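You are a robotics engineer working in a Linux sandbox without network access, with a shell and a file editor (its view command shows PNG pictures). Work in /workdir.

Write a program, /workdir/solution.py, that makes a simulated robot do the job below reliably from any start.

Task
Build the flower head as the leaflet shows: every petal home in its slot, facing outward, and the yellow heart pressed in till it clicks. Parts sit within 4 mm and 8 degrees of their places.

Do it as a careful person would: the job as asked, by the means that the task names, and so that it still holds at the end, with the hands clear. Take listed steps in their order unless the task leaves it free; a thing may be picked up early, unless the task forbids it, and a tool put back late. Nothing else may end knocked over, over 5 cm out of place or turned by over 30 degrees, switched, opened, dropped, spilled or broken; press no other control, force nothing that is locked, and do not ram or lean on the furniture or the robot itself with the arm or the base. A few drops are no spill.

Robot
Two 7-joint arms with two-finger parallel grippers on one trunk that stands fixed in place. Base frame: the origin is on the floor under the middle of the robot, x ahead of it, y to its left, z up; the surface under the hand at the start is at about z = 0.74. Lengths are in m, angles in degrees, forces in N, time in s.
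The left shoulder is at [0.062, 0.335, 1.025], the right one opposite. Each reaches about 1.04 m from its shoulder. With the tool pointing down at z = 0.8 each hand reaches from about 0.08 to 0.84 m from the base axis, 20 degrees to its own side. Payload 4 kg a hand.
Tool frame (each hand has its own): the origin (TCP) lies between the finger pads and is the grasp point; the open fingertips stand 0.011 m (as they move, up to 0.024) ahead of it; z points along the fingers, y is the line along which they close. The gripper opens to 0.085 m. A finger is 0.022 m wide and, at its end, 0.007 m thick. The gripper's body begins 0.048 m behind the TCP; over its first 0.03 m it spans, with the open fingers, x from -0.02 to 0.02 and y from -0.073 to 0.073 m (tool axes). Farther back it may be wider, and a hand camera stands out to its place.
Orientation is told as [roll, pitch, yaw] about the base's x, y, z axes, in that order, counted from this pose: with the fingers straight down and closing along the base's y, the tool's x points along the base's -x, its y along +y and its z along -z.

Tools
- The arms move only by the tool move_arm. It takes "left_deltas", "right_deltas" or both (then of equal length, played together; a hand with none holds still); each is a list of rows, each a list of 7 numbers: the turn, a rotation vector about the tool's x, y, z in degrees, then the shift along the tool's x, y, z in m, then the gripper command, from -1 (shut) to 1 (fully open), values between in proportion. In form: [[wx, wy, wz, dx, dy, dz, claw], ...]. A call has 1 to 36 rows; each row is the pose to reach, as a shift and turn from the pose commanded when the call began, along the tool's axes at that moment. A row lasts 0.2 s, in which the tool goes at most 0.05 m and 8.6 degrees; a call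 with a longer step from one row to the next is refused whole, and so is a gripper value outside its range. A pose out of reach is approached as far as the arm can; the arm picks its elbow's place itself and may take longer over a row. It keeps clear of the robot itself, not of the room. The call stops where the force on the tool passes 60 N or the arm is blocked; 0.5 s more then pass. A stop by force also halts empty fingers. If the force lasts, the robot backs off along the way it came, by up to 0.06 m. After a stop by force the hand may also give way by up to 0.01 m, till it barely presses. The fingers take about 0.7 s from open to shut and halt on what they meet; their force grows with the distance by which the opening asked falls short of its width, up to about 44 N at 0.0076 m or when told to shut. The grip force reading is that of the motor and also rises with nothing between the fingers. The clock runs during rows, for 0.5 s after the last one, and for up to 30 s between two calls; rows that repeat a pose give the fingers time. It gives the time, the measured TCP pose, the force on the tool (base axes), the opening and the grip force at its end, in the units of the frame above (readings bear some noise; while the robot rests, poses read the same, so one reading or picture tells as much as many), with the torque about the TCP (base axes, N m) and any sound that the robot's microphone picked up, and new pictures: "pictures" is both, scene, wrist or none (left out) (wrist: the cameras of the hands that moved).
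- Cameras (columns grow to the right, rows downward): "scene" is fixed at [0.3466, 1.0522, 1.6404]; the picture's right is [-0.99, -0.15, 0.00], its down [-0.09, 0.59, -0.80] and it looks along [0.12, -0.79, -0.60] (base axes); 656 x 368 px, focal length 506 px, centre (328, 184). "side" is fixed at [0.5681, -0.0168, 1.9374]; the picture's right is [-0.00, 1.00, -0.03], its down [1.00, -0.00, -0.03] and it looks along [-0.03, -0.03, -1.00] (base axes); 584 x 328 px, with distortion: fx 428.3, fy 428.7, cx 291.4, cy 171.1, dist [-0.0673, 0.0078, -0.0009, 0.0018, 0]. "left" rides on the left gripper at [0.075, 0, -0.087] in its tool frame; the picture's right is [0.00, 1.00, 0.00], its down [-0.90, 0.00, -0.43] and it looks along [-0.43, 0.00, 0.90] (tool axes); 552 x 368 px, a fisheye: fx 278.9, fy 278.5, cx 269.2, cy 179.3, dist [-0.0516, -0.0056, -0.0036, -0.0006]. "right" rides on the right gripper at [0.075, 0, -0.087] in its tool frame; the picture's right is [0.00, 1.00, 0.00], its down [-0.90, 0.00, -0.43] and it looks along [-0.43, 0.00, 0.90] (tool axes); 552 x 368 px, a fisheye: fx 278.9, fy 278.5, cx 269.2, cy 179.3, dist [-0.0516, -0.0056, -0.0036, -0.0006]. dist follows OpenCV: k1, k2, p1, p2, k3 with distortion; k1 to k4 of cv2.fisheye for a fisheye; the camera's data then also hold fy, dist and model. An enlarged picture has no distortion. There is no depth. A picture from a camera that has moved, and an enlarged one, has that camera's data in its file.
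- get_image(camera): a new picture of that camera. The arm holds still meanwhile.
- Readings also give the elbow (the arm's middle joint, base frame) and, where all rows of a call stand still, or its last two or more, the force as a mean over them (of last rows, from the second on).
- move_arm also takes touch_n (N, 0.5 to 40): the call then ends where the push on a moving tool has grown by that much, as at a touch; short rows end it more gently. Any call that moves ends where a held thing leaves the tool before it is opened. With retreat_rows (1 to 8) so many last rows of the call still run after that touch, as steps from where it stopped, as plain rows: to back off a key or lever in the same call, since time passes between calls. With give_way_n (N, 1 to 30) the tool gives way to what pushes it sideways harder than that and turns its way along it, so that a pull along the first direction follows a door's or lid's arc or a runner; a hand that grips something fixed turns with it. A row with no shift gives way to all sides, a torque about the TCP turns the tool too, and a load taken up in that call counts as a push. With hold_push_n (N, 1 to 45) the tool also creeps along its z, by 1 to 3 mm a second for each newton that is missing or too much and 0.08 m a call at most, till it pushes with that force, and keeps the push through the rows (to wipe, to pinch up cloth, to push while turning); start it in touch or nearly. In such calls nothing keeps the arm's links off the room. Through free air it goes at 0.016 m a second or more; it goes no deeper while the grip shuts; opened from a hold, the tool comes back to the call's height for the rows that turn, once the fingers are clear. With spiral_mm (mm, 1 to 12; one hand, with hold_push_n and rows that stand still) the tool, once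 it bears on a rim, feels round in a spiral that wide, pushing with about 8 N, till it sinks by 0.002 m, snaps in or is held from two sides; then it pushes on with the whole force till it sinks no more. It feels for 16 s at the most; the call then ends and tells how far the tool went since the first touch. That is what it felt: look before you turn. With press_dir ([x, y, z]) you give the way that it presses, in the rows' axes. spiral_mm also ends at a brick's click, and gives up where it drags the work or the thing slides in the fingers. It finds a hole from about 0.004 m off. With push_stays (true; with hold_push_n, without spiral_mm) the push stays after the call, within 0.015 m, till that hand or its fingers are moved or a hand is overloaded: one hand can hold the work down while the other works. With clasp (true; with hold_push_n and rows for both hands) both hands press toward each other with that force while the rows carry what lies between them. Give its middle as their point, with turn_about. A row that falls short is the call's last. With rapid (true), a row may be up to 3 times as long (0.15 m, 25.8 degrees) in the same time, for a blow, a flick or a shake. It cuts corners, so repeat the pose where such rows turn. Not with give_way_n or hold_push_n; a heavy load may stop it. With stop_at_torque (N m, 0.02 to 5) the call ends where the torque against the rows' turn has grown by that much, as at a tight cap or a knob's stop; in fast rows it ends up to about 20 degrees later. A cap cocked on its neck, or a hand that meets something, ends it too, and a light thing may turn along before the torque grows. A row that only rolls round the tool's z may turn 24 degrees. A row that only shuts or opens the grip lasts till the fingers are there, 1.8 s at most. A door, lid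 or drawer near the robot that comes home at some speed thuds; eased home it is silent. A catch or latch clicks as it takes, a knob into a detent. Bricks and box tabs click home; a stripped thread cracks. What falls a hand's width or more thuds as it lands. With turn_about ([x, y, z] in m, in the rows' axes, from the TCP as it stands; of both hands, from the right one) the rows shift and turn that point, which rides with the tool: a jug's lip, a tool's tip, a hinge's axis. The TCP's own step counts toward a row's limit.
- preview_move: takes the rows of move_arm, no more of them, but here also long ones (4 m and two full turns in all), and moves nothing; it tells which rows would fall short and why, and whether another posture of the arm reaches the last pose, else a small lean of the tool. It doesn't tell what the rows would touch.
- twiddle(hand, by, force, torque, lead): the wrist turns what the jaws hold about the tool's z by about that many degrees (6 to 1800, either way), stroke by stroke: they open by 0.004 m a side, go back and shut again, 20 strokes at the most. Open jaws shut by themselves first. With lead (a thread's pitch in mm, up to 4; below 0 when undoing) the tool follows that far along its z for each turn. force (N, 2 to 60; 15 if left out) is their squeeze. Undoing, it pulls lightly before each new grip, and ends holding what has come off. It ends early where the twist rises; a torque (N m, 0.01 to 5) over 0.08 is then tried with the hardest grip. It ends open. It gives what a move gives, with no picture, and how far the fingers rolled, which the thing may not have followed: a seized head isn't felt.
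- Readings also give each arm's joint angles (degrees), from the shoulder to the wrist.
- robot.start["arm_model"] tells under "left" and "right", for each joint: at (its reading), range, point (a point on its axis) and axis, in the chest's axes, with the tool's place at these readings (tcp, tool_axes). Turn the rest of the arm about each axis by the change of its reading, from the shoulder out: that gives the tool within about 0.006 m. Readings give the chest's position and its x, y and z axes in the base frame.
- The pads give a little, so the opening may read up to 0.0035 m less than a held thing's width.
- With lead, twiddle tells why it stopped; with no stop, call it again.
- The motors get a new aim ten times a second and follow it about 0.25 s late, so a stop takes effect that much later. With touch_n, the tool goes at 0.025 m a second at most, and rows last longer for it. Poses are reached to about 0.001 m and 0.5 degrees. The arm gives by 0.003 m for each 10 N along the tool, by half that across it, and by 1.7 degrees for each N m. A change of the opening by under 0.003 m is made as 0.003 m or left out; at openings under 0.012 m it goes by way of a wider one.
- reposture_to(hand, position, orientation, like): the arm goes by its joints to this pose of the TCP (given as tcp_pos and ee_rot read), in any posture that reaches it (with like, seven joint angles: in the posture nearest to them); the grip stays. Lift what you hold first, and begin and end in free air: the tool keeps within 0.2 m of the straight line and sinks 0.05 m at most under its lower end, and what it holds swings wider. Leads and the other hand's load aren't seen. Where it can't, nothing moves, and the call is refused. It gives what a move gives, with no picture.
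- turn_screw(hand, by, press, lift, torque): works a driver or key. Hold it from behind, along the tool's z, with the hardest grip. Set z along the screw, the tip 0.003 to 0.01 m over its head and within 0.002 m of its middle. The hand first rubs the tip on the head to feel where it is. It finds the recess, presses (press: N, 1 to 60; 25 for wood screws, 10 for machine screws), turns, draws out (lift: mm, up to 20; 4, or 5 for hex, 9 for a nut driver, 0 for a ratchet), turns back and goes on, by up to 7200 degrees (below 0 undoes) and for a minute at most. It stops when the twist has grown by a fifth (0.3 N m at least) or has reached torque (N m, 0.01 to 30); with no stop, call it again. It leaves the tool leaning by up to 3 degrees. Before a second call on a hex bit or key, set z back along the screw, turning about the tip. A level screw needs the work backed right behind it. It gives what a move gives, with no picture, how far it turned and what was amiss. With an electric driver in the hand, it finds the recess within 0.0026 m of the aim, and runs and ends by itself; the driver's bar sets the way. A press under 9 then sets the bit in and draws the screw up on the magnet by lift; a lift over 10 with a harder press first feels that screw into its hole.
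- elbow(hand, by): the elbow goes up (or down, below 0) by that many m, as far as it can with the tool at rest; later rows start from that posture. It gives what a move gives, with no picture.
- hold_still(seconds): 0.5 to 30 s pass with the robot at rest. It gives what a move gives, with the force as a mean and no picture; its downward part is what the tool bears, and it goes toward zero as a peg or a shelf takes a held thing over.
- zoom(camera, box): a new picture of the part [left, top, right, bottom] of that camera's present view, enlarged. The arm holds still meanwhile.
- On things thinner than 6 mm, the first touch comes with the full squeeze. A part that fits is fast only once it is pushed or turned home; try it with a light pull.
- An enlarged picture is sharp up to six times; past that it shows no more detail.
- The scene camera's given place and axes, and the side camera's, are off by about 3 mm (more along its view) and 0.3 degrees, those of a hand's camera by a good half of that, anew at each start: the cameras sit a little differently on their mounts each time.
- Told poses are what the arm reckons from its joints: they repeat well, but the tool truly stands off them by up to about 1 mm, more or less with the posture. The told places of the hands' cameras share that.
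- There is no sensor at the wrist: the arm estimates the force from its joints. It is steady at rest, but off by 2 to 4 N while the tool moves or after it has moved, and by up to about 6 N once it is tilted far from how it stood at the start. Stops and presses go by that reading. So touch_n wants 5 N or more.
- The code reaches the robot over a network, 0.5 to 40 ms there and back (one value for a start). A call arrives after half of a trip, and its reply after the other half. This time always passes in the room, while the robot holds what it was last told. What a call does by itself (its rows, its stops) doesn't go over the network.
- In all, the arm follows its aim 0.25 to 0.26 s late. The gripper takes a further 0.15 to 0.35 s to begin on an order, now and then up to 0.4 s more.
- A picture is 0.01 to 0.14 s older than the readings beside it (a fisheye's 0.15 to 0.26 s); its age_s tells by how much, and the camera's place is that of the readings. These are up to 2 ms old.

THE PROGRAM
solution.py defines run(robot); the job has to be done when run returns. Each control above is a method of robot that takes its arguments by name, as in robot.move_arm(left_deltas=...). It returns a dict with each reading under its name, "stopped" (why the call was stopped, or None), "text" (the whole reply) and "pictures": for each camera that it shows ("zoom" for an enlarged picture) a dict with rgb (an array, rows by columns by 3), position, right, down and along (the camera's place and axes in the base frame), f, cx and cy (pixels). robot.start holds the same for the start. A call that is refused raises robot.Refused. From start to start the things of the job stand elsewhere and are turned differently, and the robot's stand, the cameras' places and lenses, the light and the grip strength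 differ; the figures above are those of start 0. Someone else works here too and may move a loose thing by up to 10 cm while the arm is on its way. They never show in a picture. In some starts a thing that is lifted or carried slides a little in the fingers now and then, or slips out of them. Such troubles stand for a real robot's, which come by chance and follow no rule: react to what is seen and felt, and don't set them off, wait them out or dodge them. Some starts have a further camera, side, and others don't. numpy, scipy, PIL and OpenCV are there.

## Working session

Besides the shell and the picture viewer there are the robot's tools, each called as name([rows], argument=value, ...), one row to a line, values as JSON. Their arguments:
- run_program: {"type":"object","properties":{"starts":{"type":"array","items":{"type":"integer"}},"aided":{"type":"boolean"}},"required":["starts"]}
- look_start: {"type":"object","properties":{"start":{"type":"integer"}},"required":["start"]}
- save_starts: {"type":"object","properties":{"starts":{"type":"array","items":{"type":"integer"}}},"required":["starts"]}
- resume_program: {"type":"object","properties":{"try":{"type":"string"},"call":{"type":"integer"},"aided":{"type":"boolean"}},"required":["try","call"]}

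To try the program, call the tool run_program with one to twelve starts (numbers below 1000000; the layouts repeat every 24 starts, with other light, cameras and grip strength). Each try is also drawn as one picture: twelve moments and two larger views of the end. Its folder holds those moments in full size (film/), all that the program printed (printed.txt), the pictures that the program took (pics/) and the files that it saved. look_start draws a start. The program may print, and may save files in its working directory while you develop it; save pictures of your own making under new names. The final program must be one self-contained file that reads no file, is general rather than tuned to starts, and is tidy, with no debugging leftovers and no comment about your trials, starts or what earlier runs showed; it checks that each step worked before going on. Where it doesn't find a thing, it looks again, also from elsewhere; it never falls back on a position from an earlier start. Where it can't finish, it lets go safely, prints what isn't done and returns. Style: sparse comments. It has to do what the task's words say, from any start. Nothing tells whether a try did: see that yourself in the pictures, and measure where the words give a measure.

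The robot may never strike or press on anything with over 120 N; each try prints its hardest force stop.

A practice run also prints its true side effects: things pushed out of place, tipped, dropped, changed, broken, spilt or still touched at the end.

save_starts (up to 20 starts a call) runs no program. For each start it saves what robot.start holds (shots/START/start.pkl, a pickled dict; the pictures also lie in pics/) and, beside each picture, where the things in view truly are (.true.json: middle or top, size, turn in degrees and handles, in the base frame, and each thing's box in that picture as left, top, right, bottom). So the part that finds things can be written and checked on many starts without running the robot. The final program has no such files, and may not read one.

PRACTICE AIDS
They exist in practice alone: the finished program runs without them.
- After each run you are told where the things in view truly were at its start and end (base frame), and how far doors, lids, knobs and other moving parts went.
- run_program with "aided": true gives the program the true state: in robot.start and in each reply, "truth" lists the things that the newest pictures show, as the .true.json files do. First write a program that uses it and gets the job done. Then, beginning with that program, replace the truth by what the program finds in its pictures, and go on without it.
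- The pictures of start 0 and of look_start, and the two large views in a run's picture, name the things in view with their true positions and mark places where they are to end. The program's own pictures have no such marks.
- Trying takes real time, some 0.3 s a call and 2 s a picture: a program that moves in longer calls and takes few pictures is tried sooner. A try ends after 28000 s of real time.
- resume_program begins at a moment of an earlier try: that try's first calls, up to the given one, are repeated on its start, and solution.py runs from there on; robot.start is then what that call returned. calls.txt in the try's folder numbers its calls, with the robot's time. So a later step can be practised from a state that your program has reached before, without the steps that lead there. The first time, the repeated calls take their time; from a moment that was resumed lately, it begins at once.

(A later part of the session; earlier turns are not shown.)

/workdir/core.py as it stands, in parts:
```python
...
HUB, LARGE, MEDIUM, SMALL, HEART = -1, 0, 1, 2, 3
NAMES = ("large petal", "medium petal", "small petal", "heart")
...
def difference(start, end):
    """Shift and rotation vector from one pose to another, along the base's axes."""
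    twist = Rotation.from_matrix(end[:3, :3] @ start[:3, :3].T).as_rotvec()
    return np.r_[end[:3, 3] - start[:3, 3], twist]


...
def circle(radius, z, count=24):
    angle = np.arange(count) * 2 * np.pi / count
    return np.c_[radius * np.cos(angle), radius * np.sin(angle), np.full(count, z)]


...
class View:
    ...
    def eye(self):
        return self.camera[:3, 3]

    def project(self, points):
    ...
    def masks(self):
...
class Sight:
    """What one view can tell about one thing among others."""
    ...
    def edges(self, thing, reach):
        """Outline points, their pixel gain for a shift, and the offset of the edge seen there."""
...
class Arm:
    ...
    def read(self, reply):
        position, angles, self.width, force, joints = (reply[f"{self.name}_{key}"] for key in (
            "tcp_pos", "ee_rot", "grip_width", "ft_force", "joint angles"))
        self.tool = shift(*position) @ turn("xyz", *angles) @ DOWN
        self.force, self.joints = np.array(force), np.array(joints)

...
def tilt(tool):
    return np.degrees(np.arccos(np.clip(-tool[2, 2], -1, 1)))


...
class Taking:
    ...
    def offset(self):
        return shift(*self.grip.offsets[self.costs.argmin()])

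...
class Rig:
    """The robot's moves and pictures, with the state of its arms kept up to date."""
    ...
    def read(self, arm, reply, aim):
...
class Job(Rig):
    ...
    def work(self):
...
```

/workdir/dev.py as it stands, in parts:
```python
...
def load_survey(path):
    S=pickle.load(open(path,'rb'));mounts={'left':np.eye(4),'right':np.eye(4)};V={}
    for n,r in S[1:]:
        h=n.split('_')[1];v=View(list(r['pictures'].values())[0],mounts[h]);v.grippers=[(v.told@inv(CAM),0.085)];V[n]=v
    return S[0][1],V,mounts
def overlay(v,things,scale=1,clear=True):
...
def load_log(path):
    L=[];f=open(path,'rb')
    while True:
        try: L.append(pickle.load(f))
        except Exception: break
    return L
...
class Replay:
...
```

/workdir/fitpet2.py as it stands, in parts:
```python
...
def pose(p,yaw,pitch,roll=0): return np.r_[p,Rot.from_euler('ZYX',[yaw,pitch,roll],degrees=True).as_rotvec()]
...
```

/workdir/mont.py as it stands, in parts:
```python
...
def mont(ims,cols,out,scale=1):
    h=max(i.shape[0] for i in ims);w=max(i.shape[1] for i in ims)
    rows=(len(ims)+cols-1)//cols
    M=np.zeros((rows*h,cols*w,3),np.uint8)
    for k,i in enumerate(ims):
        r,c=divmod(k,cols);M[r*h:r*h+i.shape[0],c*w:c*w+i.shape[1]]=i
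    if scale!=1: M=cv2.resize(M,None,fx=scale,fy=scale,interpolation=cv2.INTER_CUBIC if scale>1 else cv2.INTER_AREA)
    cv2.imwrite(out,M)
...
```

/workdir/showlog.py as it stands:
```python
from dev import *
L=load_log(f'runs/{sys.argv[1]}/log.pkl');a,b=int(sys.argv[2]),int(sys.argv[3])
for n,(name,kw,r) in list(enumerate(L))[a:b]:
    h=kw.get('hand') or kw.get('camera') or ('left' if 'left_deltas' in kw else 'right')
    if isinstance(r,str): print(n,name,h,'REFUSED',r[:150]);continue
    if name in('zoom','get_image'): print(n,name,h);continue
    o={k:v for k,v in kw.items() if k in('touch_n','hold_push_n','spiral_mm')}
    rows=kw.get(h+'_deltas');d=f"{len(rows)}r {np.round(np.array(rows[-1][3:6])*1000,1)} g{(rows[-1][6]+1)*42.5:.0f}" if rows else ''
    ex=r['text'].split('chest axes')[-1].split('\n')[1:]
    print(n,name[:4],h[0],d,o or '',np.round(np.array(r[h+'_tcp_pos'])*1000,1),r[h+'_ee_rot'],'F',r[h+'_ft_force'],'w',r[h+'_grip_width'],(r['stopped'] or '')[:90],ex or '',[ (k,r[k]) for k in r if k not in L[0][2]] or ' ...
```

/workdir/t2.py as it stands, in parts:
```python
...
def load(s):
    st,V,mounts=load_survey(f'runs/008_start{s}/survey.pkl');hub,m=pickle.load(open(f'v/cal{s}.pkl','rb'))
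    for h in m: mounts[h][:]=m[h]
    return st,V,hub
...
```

```bash
cd /workdir && python3 - <<'EOF'
p='/workdir/showlog.py';s=open(p).read()
s=s.replace("[ (k,r[k]) for k in r if k not in L[0][2]] or ''","[ (k,r[k]) for k in r if k not in L[0][2] and 'mean force' not in k and 'allow' not in k] or ''")
open(p,'w').write(s)
EOF
python3 showlog.py 010_start0 150 176
```

```text
150 move l 5r [-0.8  0.6 59. ] g0  [586.8   7.6 876.1] [0.0, -1.0, 76.5] F [0.5, 1.3, -1.0] w 0.0129   
151 zoom left
152 move l 1r [0.  0.9 2.6] g0  [585.5   7.7 872.4] [0.0, -1.0, 76.0] F [0.7, 1.6, -0.7] w 0.0129   
153 move l 8r [ 0.3 -0.  15. ] g0 {'touch_n': 7} [585.2   7.5 868.3] [0.0, -1.0, 76.0] F [0.4, 1.8, 0.6] w 0.0129 stopped in row 6 (left hand): the force on the tool changed by as much as was asked; the c ["stopped in row 6 (left hand): the force on the tool changed by as much as was asked; the commanded pose now lies on the row's line, as far along as the tool got"] [('stopped in row 6 (left hand)', "the force on the tool changed by as much as was asked; the commanded pose now lies on the row's line, as far along as the tool got")]
154 move l 3r [-0.  0.  0.] g0 {'hold_push_n': 10, 'spiral_mm': 4} [585.1  14.6 848.1] [0.3, -0.5, 75.9] F [-0.2, 1.9, 2.4] w 0.0129 stopped in row 3 (left hand): it sank and bears again, or is held from two sides; the comm ['stopped in row 3 (left hand): it sank and bears again, or is held from two sides; the commanded pose is now the measured one'] [('the left tool went since the first touch', [-0.0002, 0.0072, -0.0203]), ('stopped in row 3 (left hand)', 'it sank and bears again, or is held from two sides; the commanded pose is now the measured one')]
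155 move l 10r [0. 0. 0.] g0 {'hold_push_n': 14} [585.2  14.5 848. ] [0.1, -0.3, 75.8] F [-3.7, 4.2, 13.4] w 0.0129   
156 move l 6r [ -0.4   0.1 -80. ] g0  [585.1  13.6 920. ] [0.3, -0.4, 75.8] F [-1.3, 0.8, -1.8] w 0.0129   
157 repo l   [586.    8.3 934.3] [0.0, -1.1, 76.4] F [-0.4, 0.5, -1.0] w 0.0129   
158 move l 2r [0. 0. 0.] g0  [585.9   8.  934.6] [0.0, -1.1, 76.4] F [-0.7, 0.3, -0.7] w 0.0129   
159 zoom left
160 zoom right
161 move l 5r [11.1 -0.6 57.5] g0  [583.9  -1.6 877. ] [-0.3, -4.2, 76.4] F [-0.2, 0.0, 0.9] w 0.0129   
162 zoom left
163 move l 1r [ 0.5 -0.2  2.1] g0  [584.1  -2.4 874.7] [-0.3, -4.2, 76.4] F [-0.6, 0.5, 1.1] w 0.0129   
164 move l 8r [ 1.1  0.1 15. ] g0 {'touch_n': 7} [584.8  -1.7 860. ] [-0.4, -4.5, 76.5] F [0.9, 3.6, 0.7] w 0.0129   
165 move l 10r [0. 0. 0.] g0 {'hold_push_n': 14} [585.1  -1.9 855.7] [-0.4, -4.6, 76.6] F [-3.3, 5.9, 14.6] w 0.0129   
166 move l 1r [-0. -0.  0.] g18  [584.9  -1.9 855.9] [-0.4, -4.7, 76.6] F [-0.8, 1.0, 0.3] w 0.0189   
167 move l 7r [ -4.8  -0.4 -89.8] g18  [583.6  -4.5 935.6] [-0.5, -4.2, 76.6] F [-0.6, -0.2, 0.9] w 0.0189   
168 repo r   [ 250.  -560.  1080.6] [-0.3, 0.1, 140.1] F [-2.5, -0.3, 0.9] w 0.0851   
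169 move r 2r [0. 0. 0.] g85  [ 250.2 -560.1 1080.1] [-0.3, 0.1, 140.0] F [-0.9, 0.2, 0.9] w 0.0851   
170 repo l   [ 438.1   19.9 1060. ] [-0.3, 35.0, -169.9] F [0.4, -1.0, 0.0] w 0.0189   
171 move l 1r [0. 0. 0.] g85  [ 438.1   19.8 1059.9] [-0.3, 35.0, -169.9] F [0.2, -0.7, 0.0] w 0.0851   
172 move l 2r [0. 0. 0.] g85  [ 438.1   19.9 1059.9] [-0.3, 35.0, -169.9] F [0.4, -0.8, -0.1] w 0.0851   
173 get_image left
174 repo l   [ 568.    60.1 1060. ] [-0.1, 38.0, -170.0] F [2.0, -0.9, -0.2] w 0.0851   
175 move l 2r [0. 0. 0.] g85  [ 568.1   60.2 1059.9] [-0.1, 38.1, -170.0] F [1.8, -1.0, -0.2] w 0.0851   
```

```bash
cd /workdir && cat > diag.py <<'EOF'
"""diag.py run first last [cols] : replays, prints every fit between these calls and draws the last fit of each view"""
from dev import *
run,a,b=sys.argv[1],int(sys.argv[2]),int(sys.argv[3]);cols=int(sys.argv[4]) if len(sys.argv)>4 else 3
R=Replay(run,stop=b);J=Job(R)
def restore(J,R,run,a):
    if not os.path.exists(f'runs/{run}/states.pkl'): return
    S=[s for s in load_log(f'runs/{run}/states.pkl') if s[0]<=a]
    if S:
        n,d=S[-1];d=pickle.loads(d);J.__dict__.update(d);R.n=n
        for arm in J.arms: arm.lens=R.start['pictures'][arm.name]
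restore(J,R,run,a)
ims=[];fit0=core.fit;view0=Rig.view
def view(self,arm,pic):
    v=view0(self,arm,pic);v.n=R.n;return v
Rig.view=view
def fit1(thing,views,others,*args,**kw):
    before=thing.pose.copy();m=fit0(thing,views,others,*args,**kw)
    if R.n>=a and len(views)<=int(os.environ.get('MAXV',3)) and all(getattr(v,'n',0)>=a for v in views):
        print(R.n,'kind',thing.kind,'views',[v.n for v in views],'sup %.2f n %d'%(m.support,m.count),'delta',(difference(np.eye(4),inv(before)@thing.pose)*np.repeat([1000,57.3],3)).round(1),'sd',(np.sqrt(np.diag(m.spread))*np.repeat([1000,57.3],3)).round(1))
        for v in views:
            im=overlay(v,[thing]);S=Sight(v,thing,others);p,g,o=S.edges(thing,0.001)
            for u,e in zip(v.project(p),o): cv2.circle(im,tuple(map(int,u)),2,(0,255,0) if abs(e)<1.3*(.45+.25e-3*S.scale) else (0,255,255),-1)
            cv2.putText(im,str(v.n),(4,20),0,.7,(255,255,255),2)
            if thing.kind!=HUB or os.environ.get('HUB'): ims.append(im)
    return m
core.fit=fit1
try: J.work()
except (Diverged,Stuck) as e: print('end',e)
if ims: mont(ims[:int(os.environ.get('N',9))],cols,'v/a.png')
EOF
cat mont.py
cat > devtail.py <<'EOF'


# ======== development wrapper (not part of the final program)
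import pickle, time, traceback, os, sys, types
RESUME = None


def _pack(reply):
    if not isinstance(reply, dict):
        return reply
    out = dict(reply)
    if out.get("pictures"):
        out["pictures"] = {k: {**p, "rgb": cv2.imencode(".png", p["rgb"])[1]} for k, p in out["pictures"].items()}
    return out


class _Recorder:
    def __init__(self, robot):
        self.robot, self.start, self.Refused = robot, robot.start, robot.Refused
        self.file = open("log.pkl", "wb")
        self.n = self.refused = 0
        pickle.dump(("start", {}, _pack(robot.start)), self.file)

    def __getattr__(self, name):
        def call(**kw):
            self.n += 1
            try:
                reply = getattr(self.robot, name)(**kw)
            except self.Refused as e:
                self.refused += 1
                pickle.dump((name, kw, str(e)), self.file); self.file.flush()
                raise
            pickle.dump((name, kw, _pack(reply)), self.file); self.file.flush()
            return reply
        return call


_core = sys.modules["core"] = types.ModuleType("core")
for _c in (Thing, World, Arm, Grip, Taking):
    _c.__module__ = "core"
    setattr(_core, _c.__name__, _c)
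_run, _step, _print = run, Job.step, print
_rec = []


def print(*args):
    _print(f"[{_rec[0].n}]", *args)


def _saving_step(self):
    lenses = [arm.lens for arm in self.arms]
    for arm in self.arms:
        arm.lens = {k: v for k, v in arm.lens.items() if k != "rgb"}
    state = {k: v for k, v in self.__dict__.items() if k != "robot"}
    state["reply"] = {k: v for k, v in self.reply.items() if k != "pictures"}
    with open("states.pkl", "ab") as f:
        pickle.dump((self.robot.n, pickle.dumps(state)), f)
    for arm, lens in zip(self.arms, lenses):
        arm.lens = lens
    return _step(self)


Job.step = _saving_step


def run(robot):
    np.set_printoptions(precision=1, suppress=True, linewidth=170)
    rec = _Recorder(robot)
    _rec[:] = [rec]
    if os.environ.get("X") or RESUME:
        def init(self, robot):
            with open(f"/workdir/runs/{RESUME[0]}/states.pkl", "rb") as f:
                while (entry := pickle.load(f))[0] != RESUME[1]:
                    pass
            self.__dict__.update(pickle.loads(entry[1]), robot=robot)
            for arm in self.arms:
                arm.lens["rgb"] = np.zeros((368, 552, 3), np.uint8)
        Job.__init__ = init
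    try:
        _run(rec)
    except Exception:
        _print(traceback.format_exc())
    _print("cpu", round(time.process_time()), "calls", rec.n, "refused", rec.refused)
EOF
time python3 diag.py 010_start0 134 164 3
```

```text
import sys,cv2,numpy as np,pickle
def mont(ims,cols,out,scale=1):
    h=max(i.shape[0] for i in ims);w=max(i.shape[1] for i in ims)
    rows=(len(ims)+cols-1)//cols
    M=np.zeros((rows*h,cols*w,3),np.uint8)
    for k,i in enumerate(ims):
        r,c=divmod(k,cols);M[r*h:r*h+i.shape[0],c*w:c*w+i.shape[1]]=i
    if scale!=1: M=cv2.resize(M,None,fx=scale,fy=scale,interpolation=cv2.INTER_CUBIC if scale>1 else cv2.INTER_AREA)
    cv2.imwrite(out,M)
if __name__=='__main__':
    out=sys.argv[1];cols=int(sys.argv[2]);sc=float(sys.argv[3])
    mont([cv2.imread(f) for f in sys.argv[4:]],cols,out,sc)
Setback: the heart isn't where it was.
opened [ 0.521 -0.273 -0.216] [-1.2  0.9  0.7]
laid [-0.5  3.  -0.1 -0.9 -0.1  0.1]
136 kind 0 views [136] sup 0.96 n 195 delta [ 0.7 -0.1  1.8  2.4  0.1  1.2] sd [0.7 0.7 0.6 0.3 0.3 0.1]
149 kind 0 views [146, 149] sup 0.82 n 98 delta [-1.7 -0.6  0.1  0.1  1.   0.8] sd [0.7 2.1 1.5 0.4 0.3 0.5]
149 kind -1 views [146] sup 0.94 n 412 delta [ 0.2  0.4  0.1  0.   0.  -0.1] sd [0.7 0.7 0.3 0.1 0.1 0.1]
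hover True True
151 kind 0 views [151] sup 0.17 n 18 delta [-0.4  0.1 -0.   0.   0.7  0. ] sd [0.7 1.7 0.5 1.1 0.6 0.5]
151 kind -1 views [151] sup 0.95 n 497 delta [ 0.6 -0.3  0.  -0.   0.  -0. ] sd [0.7 0.7 0.3 0.1 0.1 0.1]
near (np.False_, True)
in [-0.73  -0.315 13.772] [0.4 1.8 0.6] stopped in row 6 (left hand): the force on the tool changed by as much as was asked; the commanded pose now lies on the row's line, as far along as the tool got
spiral [-0.83   6.785 -6.428] [-0.2  1.9  2.4] stopped in row 3 (left hand): it sank and bears again, or is held from two sides; the commanded pose is now the measured one
press [-0.73   6.685 -6.528] [-3.7  4.2 13.4] None []
Setback: the left hand didn't arrive: out of reach.
160 kind 0 views [159, 160] sup 0.98 n 103 delta [ 8.1  0.5 -1.7  0.4  3.3 -0.2] sd [0.7 0.6 0.7 0.3 0.3 0.4]
160 kind -1 views [159] sup 0.95 n 412 delta [-0.2  0.2  0.1  0.   0.   0.1] sd [0.7 0.7 0.3 0.1 0.1 0.1]
hover True True
162 kind 0 views [162] sup 0.50 n 12 delta [-0.9  0.1 -0.1 -0.   0.1  0. ] sd [0.9 0.8 0.5 0.6 0.5 0.5]
162 kind -1 views [162] sup 0.94 n 477 delta [-0.1 -0.1  0.1  0.   0.   0. ] sd [0.7 0.7 0.3 0.1 0.1 0.1]
near (np.False_, True)
end end
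real	1m4.871s
user	1m4.204s
sys	0m0.567s
```

View /workdir/v/a.png

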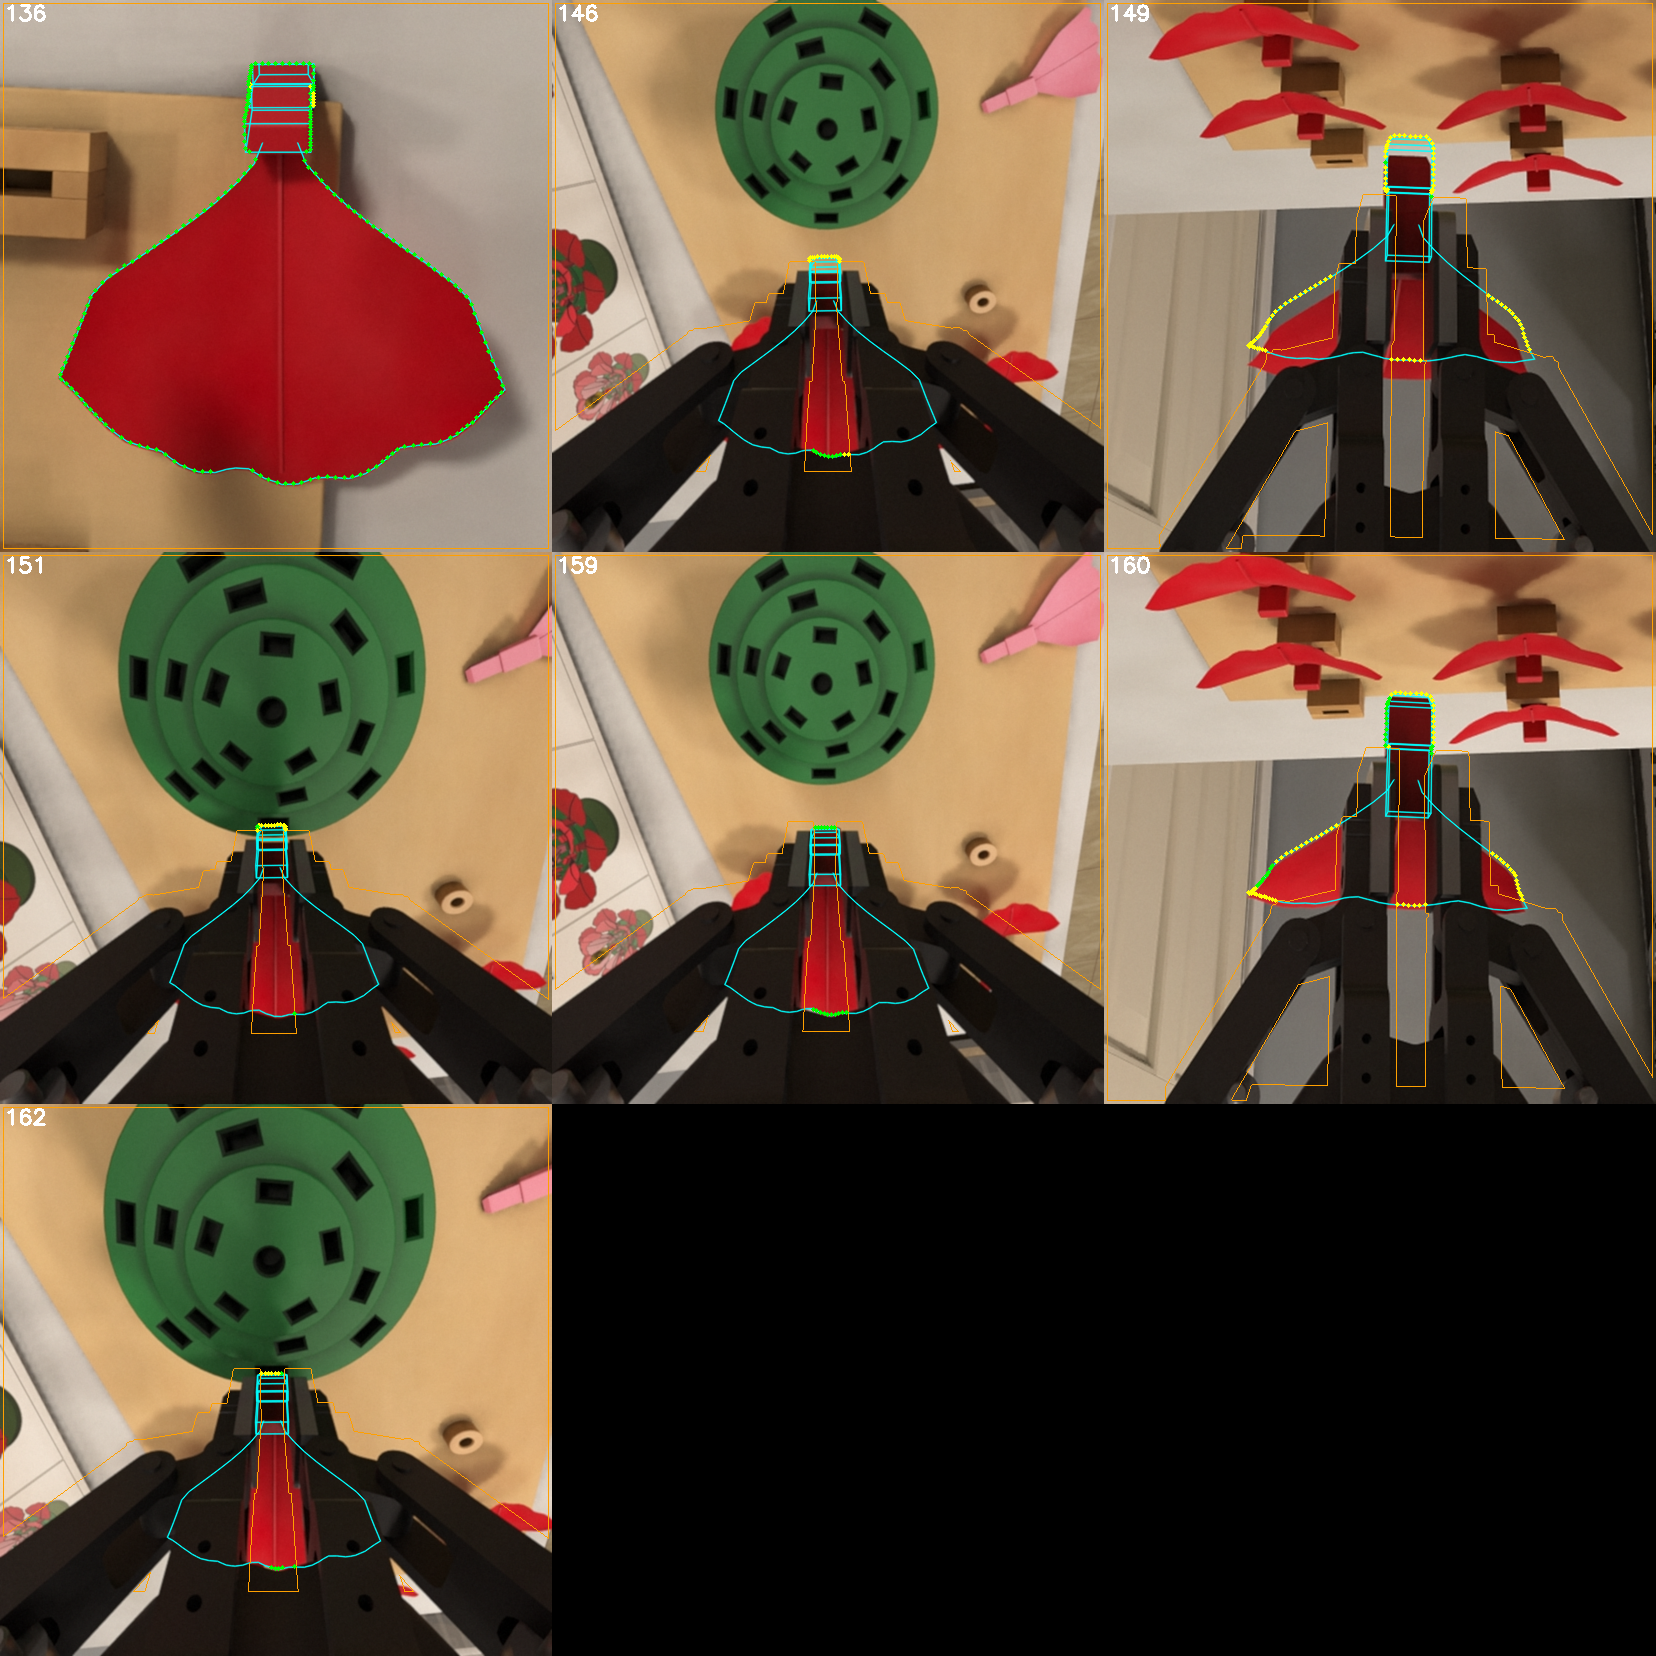

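```bash
cd /workdir && python3 - <<'EOF'
p='/workdir/diag.py';s=open(p).read()
s=s.replace("core.fit=fit1\n","""core.fit=fit1
pick0=Job.pick
def pick1(self,plan):
    print(R.n,'PICK',plan.arm.name,NAMES[plan.part.kind],'sunk',plan.part.sunk,plan.grip.hold,'lean',plan.grip.lean,'skew',plan.grip.skew,'tilt %.0f'%tilt(plan.tool),'off',plan.offset[:3,3]*1000,'cost %.1f'%plan.cost,'direct',plan.direct);return pick0(self,plan)
Job.pick=pick1
""")
open(p,'w').write(s)
EOF
MAXV=2 N=12 python3 diag.py 010_start0 40 364 4 | grep -v "kind -1" | cut -c1-200;  python3 showlog.py 010_start0 0 364 | grep -B1 -A1 "1r .*g0 " | cut -c1-130 | grep -A2 "touch_n': 9"
```

```text
60 PICK left heart sunk False head lean 75 skew 0 tilt 4 off [ 0.  0. -3.] cost 1.9 direct False
64 kind 3 views [64] sup 0.96 n 79 delta [-0.  -0.5 -1.1  0.3  1.8  0.9] sd [0.9 0.7 0.8 2.2 1.  0.5]
Setback: the heart isn't where it was.
104 kind 2 views [104, 101] sup 0.98 n 117 delta [ 2.9 -1.2  1.3 -2.1  3.2  0.1] sd [0.6 0.6 2.2 1.4 1.3 0.4]
104 kind 2 views [104, 101] sup 0.98 n 117 delta [ 0.2  0.  -0.1 -0.  -0.1 -0. ] sd [0.6 0.6 2.2 1.4 1.3 0.4]
104 PICK right heart sunk False head lean 90 skew 0 tilt 11 off [ 0.  0. -3.] cost 2.9 direct False
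108 kind 3 views [108] sup 1.00 n 96 delta [ 0.4 -0.5 -0.8 -0.3  1.7 -0.2] sd [0.7 0.7 0.8 2.3 1.2 0.4]
opened [ 0.521 -0.273 -0.216] [-1.2  0.9  0.7]
laid [-0.5  3.  -0.1 -0.9 -0.1  0.1]
132 PICK left large petal sunk False block lean 0 skew 0 tilt 25 off [0. 0. 3.] cost 1.4 direct True
136 kind 0 views [136] sup 0.96 n 195 delta [ 0.7 -0.1  1.8  2.4  0.1  1.2] sd [0.7 0.7 0.6 0.3 0.3 0.1]
149 kind 0 views [146, 149] sup 0.82 n 98 delta [-1.7 -0.6  0.1  0.1  1.   0.8] sd [0.7 2.1 1.5 0.4 0.3 0.5]
hover True True
151 kind 0 views [151] sup 0.17 n 18 delta [-0.4  0.1 -0.   0.   0.7  0. ] sd [0.7 1.7 0.5 1.1 0.6 0.5]
near (np.False_, True)
in [-0.73  -0.315 13.772] [0.4 1.8 0.6] stopped in row 6 (left hand): the force on the tool changed by as much as was asked; the commanded pose now lies on the row's line, as far along as the tool got
spiral [-0.83   6.785 -6.428] [-0.2  1.9  2.4] stopped in row 3 (left hand): it sank and bears again, or is held from two sides; the commanded pose is now the measured one
press [-0.73   6.685 -6.528] [-3.7  4.2 13.4] None []
Setback: the left hand didn't arrive: out of reach.
160 kind 0 views [159, 160] sup 0.98 n 103 delta [ 8.1  0.5 -1.7  0.4  3.3 -0.2] sd [0.7 0.6 0.7 0.3 0.3 0.4]
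hover True True
162 kind 0 views [162] sup 0.50 n 12 delta [-0.9  0.1 -0.1 -0.   0.1  0. ] sd [0.9 0.8 0.5 0.6 0.5 0.5]
near (np.False_, True)
in [0.743 0.316 4.081] [0.9 3.6 0.7] None
press [ 1.043  0.116 -0.219] [-3.3  5.9 14.6] None []
opened [-0.2  0.   0.2] [-0.8  1.   0.3]
Setback: the left hand didn't arrive: out of reach.
208 PICK left large petal sunk True block lean -10 skew 0 tilt 11 off [2. 0. 0.] cost 1.4 direct True
212 kind 0 views [212] sup 0.96 n 182 delta [ 1.2 -0.3  1.1 -0.1  0.6  0.1] sd [0.7 0.7 0.7 0.4 0.3 0.2]
225 kind 0 views [222, 225] sup 1.00 n 85 delta [ 3.7 -0.2  2.2  0.1  1.4  0. ] sd [0.7 0.8 1.5 0.2 0.2 0.5]
hover True True
227 kind 0 views [227] sup 0.58 n 8 delta [-0.6  0.   0.1  0.   0.2  0. ] sd [0.9 0.8 0.5 1.5 1.3 0.5]
near (np.True_, True)
in [ 0.351 -0.335  4.812] [3.7 2.4 1.2] None
press [ 0.951 -0.635  1.312] [ 0.   4.5 14.6] None []
opened [-0.3  0.2  0.1] [1.4 1.5 0.9]
Setback: the left hand didn't arrive: out of reach.
273 PICK right large petal sunk False block lean -10 skew 0 tilt 11 off [2. 0. 0.] cost 1.3 direct True
277 kind 0 views [277] sup 0.84 n 199 delta [ 0.1 -0.4  1.1 -0.4  0.5 -0.3] sd [0.7 0.7 0.7 0.4 0.4 0.2]
289 kind 0 views [286, 289] sup 0.99 n 81 delta [ 3.4 -0.2 -0.2  0.2  0.4 -0.2] sd [0.7 0.8 1.5 0.3 0.2 0.6]
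hover True True
291 kind 0 views [291] sup 0.58 n 7 delta [-0.5 -0.   0.1  0.   0.1 -0. ] sd [0.9 0.8 0.5 1.6 1.3 0.5]
near (np.True_, True)
in [-0.061 -0.421  4.005] [-1.2  1.8  1.1] None
press [ 0.239 -0.321 -0.395] [-5.5 -1.2 14.9] None []
opened [0.  0.  0.1] [-1.1  1.2  1.1]
Setback: the right hand didn't arrive: out of reach.
337 kind 0 views [313, 310] sup 0.96 n 128 delta [-0.4  0.1 -2.6  2.   0.6  0.7] sd [0.7 0.6 1.2 1.1 1.1 0.5]
337 kind 0 views [313, 310] sup 0.96 n 127 delta [ 0.2 -0.2 -1.3 -0.1 -0.1 -0. ] sd [0.7 0.7 1.5 1.2 1.2 0.5]
337 PICK left large petal sunk False block lean -10 skew 0 tilt 12 off [2. 0. 0.] cost 1.3 direct True
341 kind 0 views [341] sup 0.80 n 187 delta [ 0.5  0.2  0.8 -1.4  0.4 -0.4] sd [0.7 0.7 0.7 0.4 0.4 0.2]
353 kind 0 views [350, 353] sup 1.00 n 91 delta [ 2.9 -0.  -0.7  0.   3.2  0.2] sd [0.7 0.7 1.5 0.2 0.2 0.5]
hover True True
355 kind 0 views [355] sup 0.67 n 8 delta [-0.2  0.   0.  -0.   0.1  0. ] sd [0.9 0.8 0.5 1.5 1.3 0.5]
near (np.True_, True)
in [ 0.617 -0.587  4.62 ] [4.4 1.9 2.6] None
press [ 0.817 -0.787  1.42 ] [ 1.2  4.  13.8] None []
opened [ 0.1  0.2 -0.2] [1.  1.1 0.5]
Setback: the left hand didn't arrive: out of reach.
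end too many setbacks
111 move r 8r [ 0.  0. 40.] g55 {'touch_n': 9} [576.7 108.4 789.4] [-0.1, -10.1, -23.8] F [-1.0, 1.4, 1.1] w 0.0551   
112 move r 1r [0. 0. 0.] g0  [576.6 109.3 789.4] [-0.1, -10.1, -23.4] F [-0.2, -0.9, 2.9] w 0.0425   
113 move r 2r [-1.4  0.  -7.9] g0  [576.8 109.1 798. ] [0.0, -10.1, -23.4] F [-0.6, 0.0, 0.1] w 0.0425   
--
139 move l 8r [ 0.  0. 40.] g29 {'touch_n': 9} [721.  378.  781.6] [0.1, 25.2, -87.0] F [-0.7, -0.9, 0.2] w 0.0289   
140 move l 1r [0. 0. 0.] g0  [721.3 381.9 784. ] [0.2, 25.7, -86.8] F [0.3, 2.8, 2.0] w 0.0129   
141 move l 2r [ 3.4  0.  -7.2] g0  [720.7 378.8 790.2] [0.1, 25.4, -86.9] F [-0.6, 2.1, -1.0] w 0.0129   
--
215 move l 9r [ 0. -0. 40.] g29 {'touch_n': 9} [441.1 272.2 796.6] [0.1, 12.0, -89.8] F [1.0, -0.3, 1.5] w 0.0292   
216 move l 1r [ 0. -0.  0.] g0  [441.  275.  797.7] [0.2, 12.2, -89.6] F [0.5, 4.1, 2.8] w 0.0129   
217 move l 4r [  4.5   0.1 -21.5] g0  [440.8 272.2 818.6] [0.1, 11.9, -89.8] F [-0.3, 0.2, -0.1] w 0.0129   
--
280 move r 9r [-0.  0. 40.] g29 {'touch_n': 9} [535.1  -1.5 856.8] [0.3, 12.0, 129.1] F [-2.8, 1.1, 1.1] w 0.0289   
281 move r 1r [-0.  0. -0.] g0  [537.5  -4.  857.8] [-0.1, 12.2, 128.8] F [0.8, -1.4, 1.3] w 0.0133   
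282 move r 2r [ 1.6  0.  -7.8] g0  [537.4  -3.7 864.7] [0.1, 12.2, 128.8] F [0.5, -3.1, 0.1] w 0.0133   
--
344 move l 9r [-0.  0. 40.] g29 {'touch_n': 9} [585.4  10.9 856.4] [0.4, 12.2, 77.4] F [1.1, 1.0, -0.4] w 0.0289   
345 move l 1r [-0.  0.  0.] g0  [585.4   9.6 857.3] [0.3, 12.5, 77.3] F [1.4, -1.3, 0.3] w 0.0129   
346 move l 2r [ 1.7  0.  -7.8] g0  [585.5  11.3 865.6] [0.4, 12.3, 77.5] F [0.5, 0.1, 0.0] w 0.0129   
```

```bash
cd /workdir && ls runs/00[2-6]_start0/*.png | tr '\n' ' '; sed -n 1,40p fithub2.py | cut -c1-220
```

```text
runs/002_start0/film.png runs/002_start0/hub.png runs/002_start0/leaf.png runs/002_start0/leaf0.png runs/002_start0/leaf1.png runs/002_start0/leaf2.png runs/002_start0/leaf3.png runs/002_start0/leaf4.png runs/002_start0/leaf5.png runs/002_start0/leaf6.png runs/002_start0/leaf7.png runs/002_start0/leaf_z300.png runs/003_start0/film.png runs/003_start0/heart.png runs/003_start0/heart_z130.png runs/003_start0/hub.png runs/003_start0/hub_z200.png runs/003_start0/hub_z90.png runs/003_start0/hubs.png runs/003_start0/hubs_z170.png runs/003_start0/large.png runs/003_start0/large2.png runs/003_start0/large2_z150.png runs/003_start0/large3.png runs/003_start0/large3_z170.png runs/003_start0/large_z170.png runs/003_start0/loose.png runs/003_start0/loose_z170.png runs/003_start0/meds.png runs/003_start0/meds_z170.png runs/003_start0/small.png runs/003_start0/small2.png runs/003_start0/small2_z170.png runs/003_start0/small_z170.png runs/003_start0/smalls.png runs/003_start0/smalls_z170.png runs/004_start0/big_135.png runs/004_start0/big_225.png runs/004_start0/big_270.png runs/004_start0/big_315.png runs/004_start0/big_45.png runs/004_start0/big_90.png runs/004_start0/big_top.png runs/004_start0/bigl_135.png runs/004_start0/bigl_180.png runs/004_start0/bigl_225.png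 runs/004_start0/bigl_top.png runs/004_start0/film.png runs/004_start0/heart_135.png runs/004_start0/heart_225.png runs/004_start0/heart_45.png runs/004_start0/heart_90.png runs/004_start0/heart_top.png runs/004_start0/hubL_120.png runs/004_start0/hubL_180.png runs/004_start0/hubL_240.png runs/004_start0/hubL_60.png runs/004_start0/hubL_r180.png runs/004_start0/hubL_r90.png runs/004_start0/hubR_120.png runs/004_start0/hubR_180.png runs/004_start0/hubR_240.png runs/004_start0/hubR_300.png runs/004_start0/hubR_r0.png runs/004_start0/hubR_r180.png runs/004_start0/hubR_r270.png runs/004_start0/hubR_r90.png runs/004_start0/med_135.png runs/004_start0/med_225.png runs/004_start0/med_270.png runs/004_start0/med_90.png runs/004_start0/med_top.png runs/004_start0/sm_135.png runs/004_start0/sm_225.png runs/004_start0/sm_270.png runs/004_start0/sm_315.png runs/004_start0/sm_45.png runs/004_start0/sm_90.png runs/004_start0/sm_top.png runs/004_start0/sml_135.png runs/004_start0/sml_180.png runs/004_start0/sml_225.png runs/004_start0/sml_45.png runs/004_start0/sml_90.png runs/004_start0/sml_top.png runs/005_start0/done_z.png runs/005_start0/film.png runs/005_start0/g_open.png runs/005_start0/g_side.png runs/005_start0/g_side2.png runs/005_start0/held.png runs/005_start0/held_z.png runs/005_start0/in_z.png runs/005_start0/over.png runs/005_start0/over_z.png runs/005_start0/pre.png runs/005_start0/pre_z.png runs/006_start0/film.png from vis0 import *
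vs=[V(f) for f in sorted(glob.glob('runs/004_start0/hub*.pkl'))]
for v in vs:
    im=v.rgb.astype(np.float32);v.S=im[...,1]-0.5*im[...,0]-0.5*im[...,2]
v=[v for v in vs if v.name=='hubL_r180'][0]
m=(v.rgb[...,1]<60).astype(np.uint8);n,l,st,ce=cv2.connectedComponentsWithStats(m)
for i in range(1,n):
    if st[i,4]>200:
        P=v.plane(ce[i],0.83)[0]-[0.575,-0.05,0];print(round(np.hypot(*P[:2])*1000,1),round(np.degrees(np.arctan2(P[1],P[0])),1),end='; ')
print()
def model(x):
    # x: cx,cy,yaw, 3*(r,z,w,t,phase), holer
    X=[];N=[];T=[]
    for k,nn in enumerate((7,6,5)):
        r,z,w,t,ph=x[3+5*k:8+5*k]
        for j in range(nn):
            a=x[2]+(ph if k else 0)+2*np.pi*j/nn;er=np.array([np.cos(a),np.sin(a),0]);et=np.array([-np.sin(a),np.cos(a),0]);c=er*r+[x[0],x[1],z]
            for s in (-1,1):
                for q in np.linspace(-.8,.8,6): X.append(c+s*er*t/2+q*et*w/2);N.append(-s*er);T.append(et)
                for q in np.linspace(-.6,.6,3): X.append(c+s*et*w/2+q*er*t/2);N.append(-s*et);T.append(er)
    for a in np.linspace(0,2*np.pi,24,endpoint=False):
        er=np.array([np.cos(a),np.sin(a),0]);X.append(er*x[18]+[x[0],x[1],x[14]]);N.append(-er);T.append([-er[1],er[0],0])
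    for a in np.linspace(0,2*np.pi,120,endpoint=False):
        er=np.array([np.cos(a),np.sin(a),0]);X.append(er*0.067+[x[0],x[1],x[4]-0.0005]);N.append(er);T.append([-er[1],er[0],0])
    return np.array(X),np.array(N),np.array(T)
x=np.r_[0.575,-0.05,np.pi,0.057,0.824,0.018,0.009,0,0.041,0.830,0.016,0.009,np.pi/6,0.024,0.836,0.013,0.009,0,0.006,np.zeros(12),np.zeros(6*len(vs))]
def setc(x,pv):
    for i,v in enumerate(vs): v.set(x[19:25]*(v.hand=='left')+x[25:31]*(v.hand=='right')+pv*x[31+6*i:37+6*i])
for it,(rng,pv) in enumerate([(12,0),(8,0),(5,0),(3,0),(2,0),(2,1),(2,1),(2,1),(2,1)]):
    setc(x,pv);X,N,T=model(x);M=[]
    for v in vs:
        u=v.proj(X);t=v.proj(X+T*1e-4)-u;n=np.c_[t[:,1],-t[:,0]];n/=np.linalg.norm(n,axis=1)[:,None]
        n*=np.sign(((v.proj(X+N*1e-4)-u)*n).sum(1))[:,None]
        o,ok=find_edges(v.S,u,n,rng,5);ok[-120:]&=((v.C-X[-120:])*N[-120:]).sum(1)<-0.02;M.append((ok,(u+o[:,None]*n)[ok],n[ok]))
    def res(x):
        setc(x,pv);X=model(x)[0]
        return np.concatenate([((v.proj(X[ok])-e)*n).sum(1) for v,(ok,e,n) in zip(vs,M)]+[x[19:31]/np.tile([.002]*3+[.003]*3,2),x[31:]/np.tile([.0004]*3+[.001]*3,len(vs))*1.0,[x[7]]])
    r=least_squares(res,x if pv else x,loss='soft_l1',f_scale=0.5,x_scale=1e-3,max_nfev=15) if pv else least_squares(lambda y:res(np.r_[y,x[31:]]),x[:31],loss='soft_l1',f_scale=0.5,x_scale=1e-3,max_nfev=10)
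    x[:len(r.x)]=r.x;print(it,np.median(np.abs(r.fun)),len(r.fun))
    if it in(8,):
```

```bash
cd /workdir && python3 - <<'EOF'
from dev import *
ims=[cv2.imread(f) for f in ('runs/003_start0/hubs_z170.png','runs/004_start0/hubL_120.png','runs/005_start0/in_z.png')]
mont(ims,3,'v/a.png')
EOF
```

```text
(no output)
```

View /workdir/v/a.png

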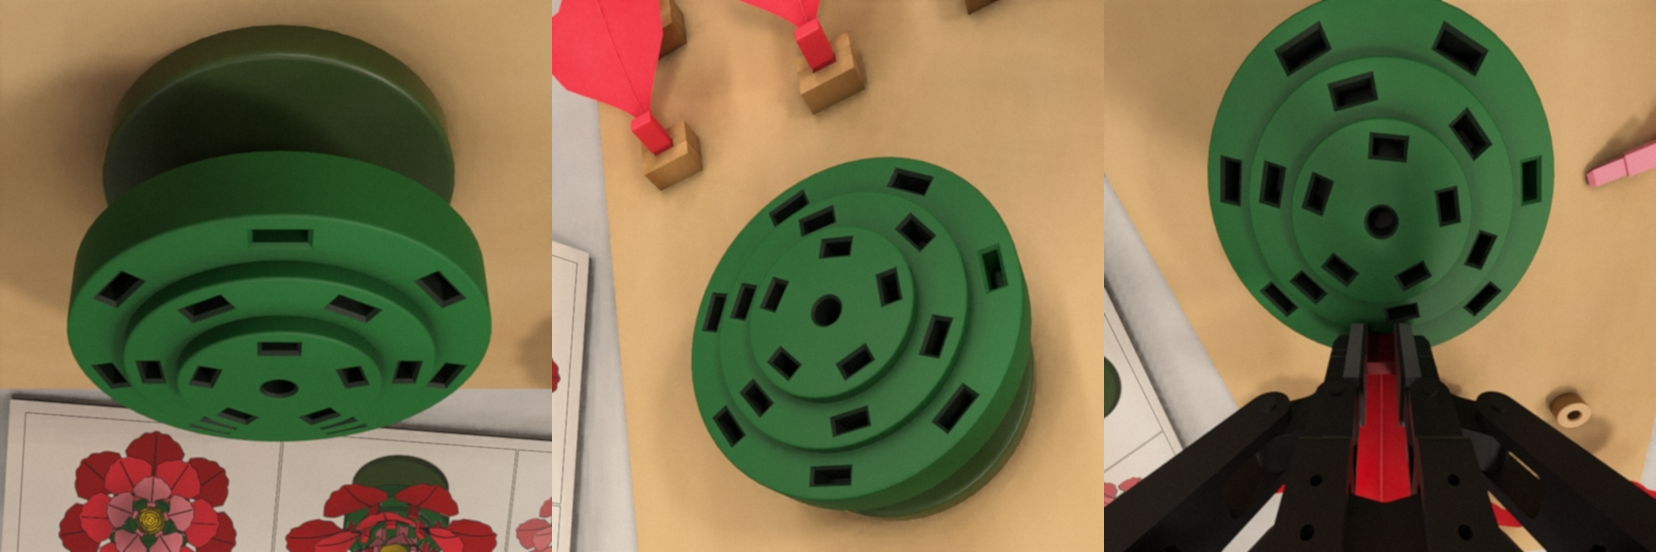

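```bash
cd /workdir && cat > t14.py <<'EOF'
from dev import *
R=Replay('010_start0',stop=66);J=Job(R)
f0=core.filled
def f1(thing,views,others):
    r=f0(thing,views,others)
    if R.n==64:
        print('filled',r);v=views[0];mont([overlay(v,[thing]),cv2.merge([v.masks['petal']*255,v.masks['green']*255,v.masks['yellow']*255])],2,'v/a.png');print(v.picture['rgb'][200:400:30,200:400:30].reshape(-1,3).tolist())
    return r
core.filled=f1
try: J.work()
except Diverged: pass
EOF
python3 t14.py
```

```text
filled 0.6778716054121485
[[60, 39, 0], [111, 80, 3], [62, 43, 0], [95, 67, 3], [128, 94, 0], [77, 54, 1], [65, 41, 0], [157, 104, 1], [159, 108, 0], [188, 136, 1], [189, 139, 0], [180, 127, 0], [152, 99, 0], [237, 207, 39], [156, 101, 0], [239, 209, 58], [181, 135, 10], [159, 103, 0], [215, 176, 36], [158, 108, 0], [201, 167, 11], [240, 208, 45], [148, 115, 0], [162, 117, 5], [143, 91, 0], [131, 94, 0], [228, 192, 27], [227, 187, 0], [239, 207, 44], [241, 215, 57], [243, 219, 62], [240, 211, 51], [237, 204, 35], [233, 197, 13], [215, 174, 1], [239, 208, 44], [241, 214, 54], [241, 215, 56], [241, 213, 53], [237, 203, 33], [226, 185, 1], [207, 166, 1], [175, 137, 91], [219, 203, 65], [239, 210, 48], [238, 208, 42], [233, 197, 19], [152, 116, 76], [174, 138, 92]]
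Setback: the heart isn't where it was.
```

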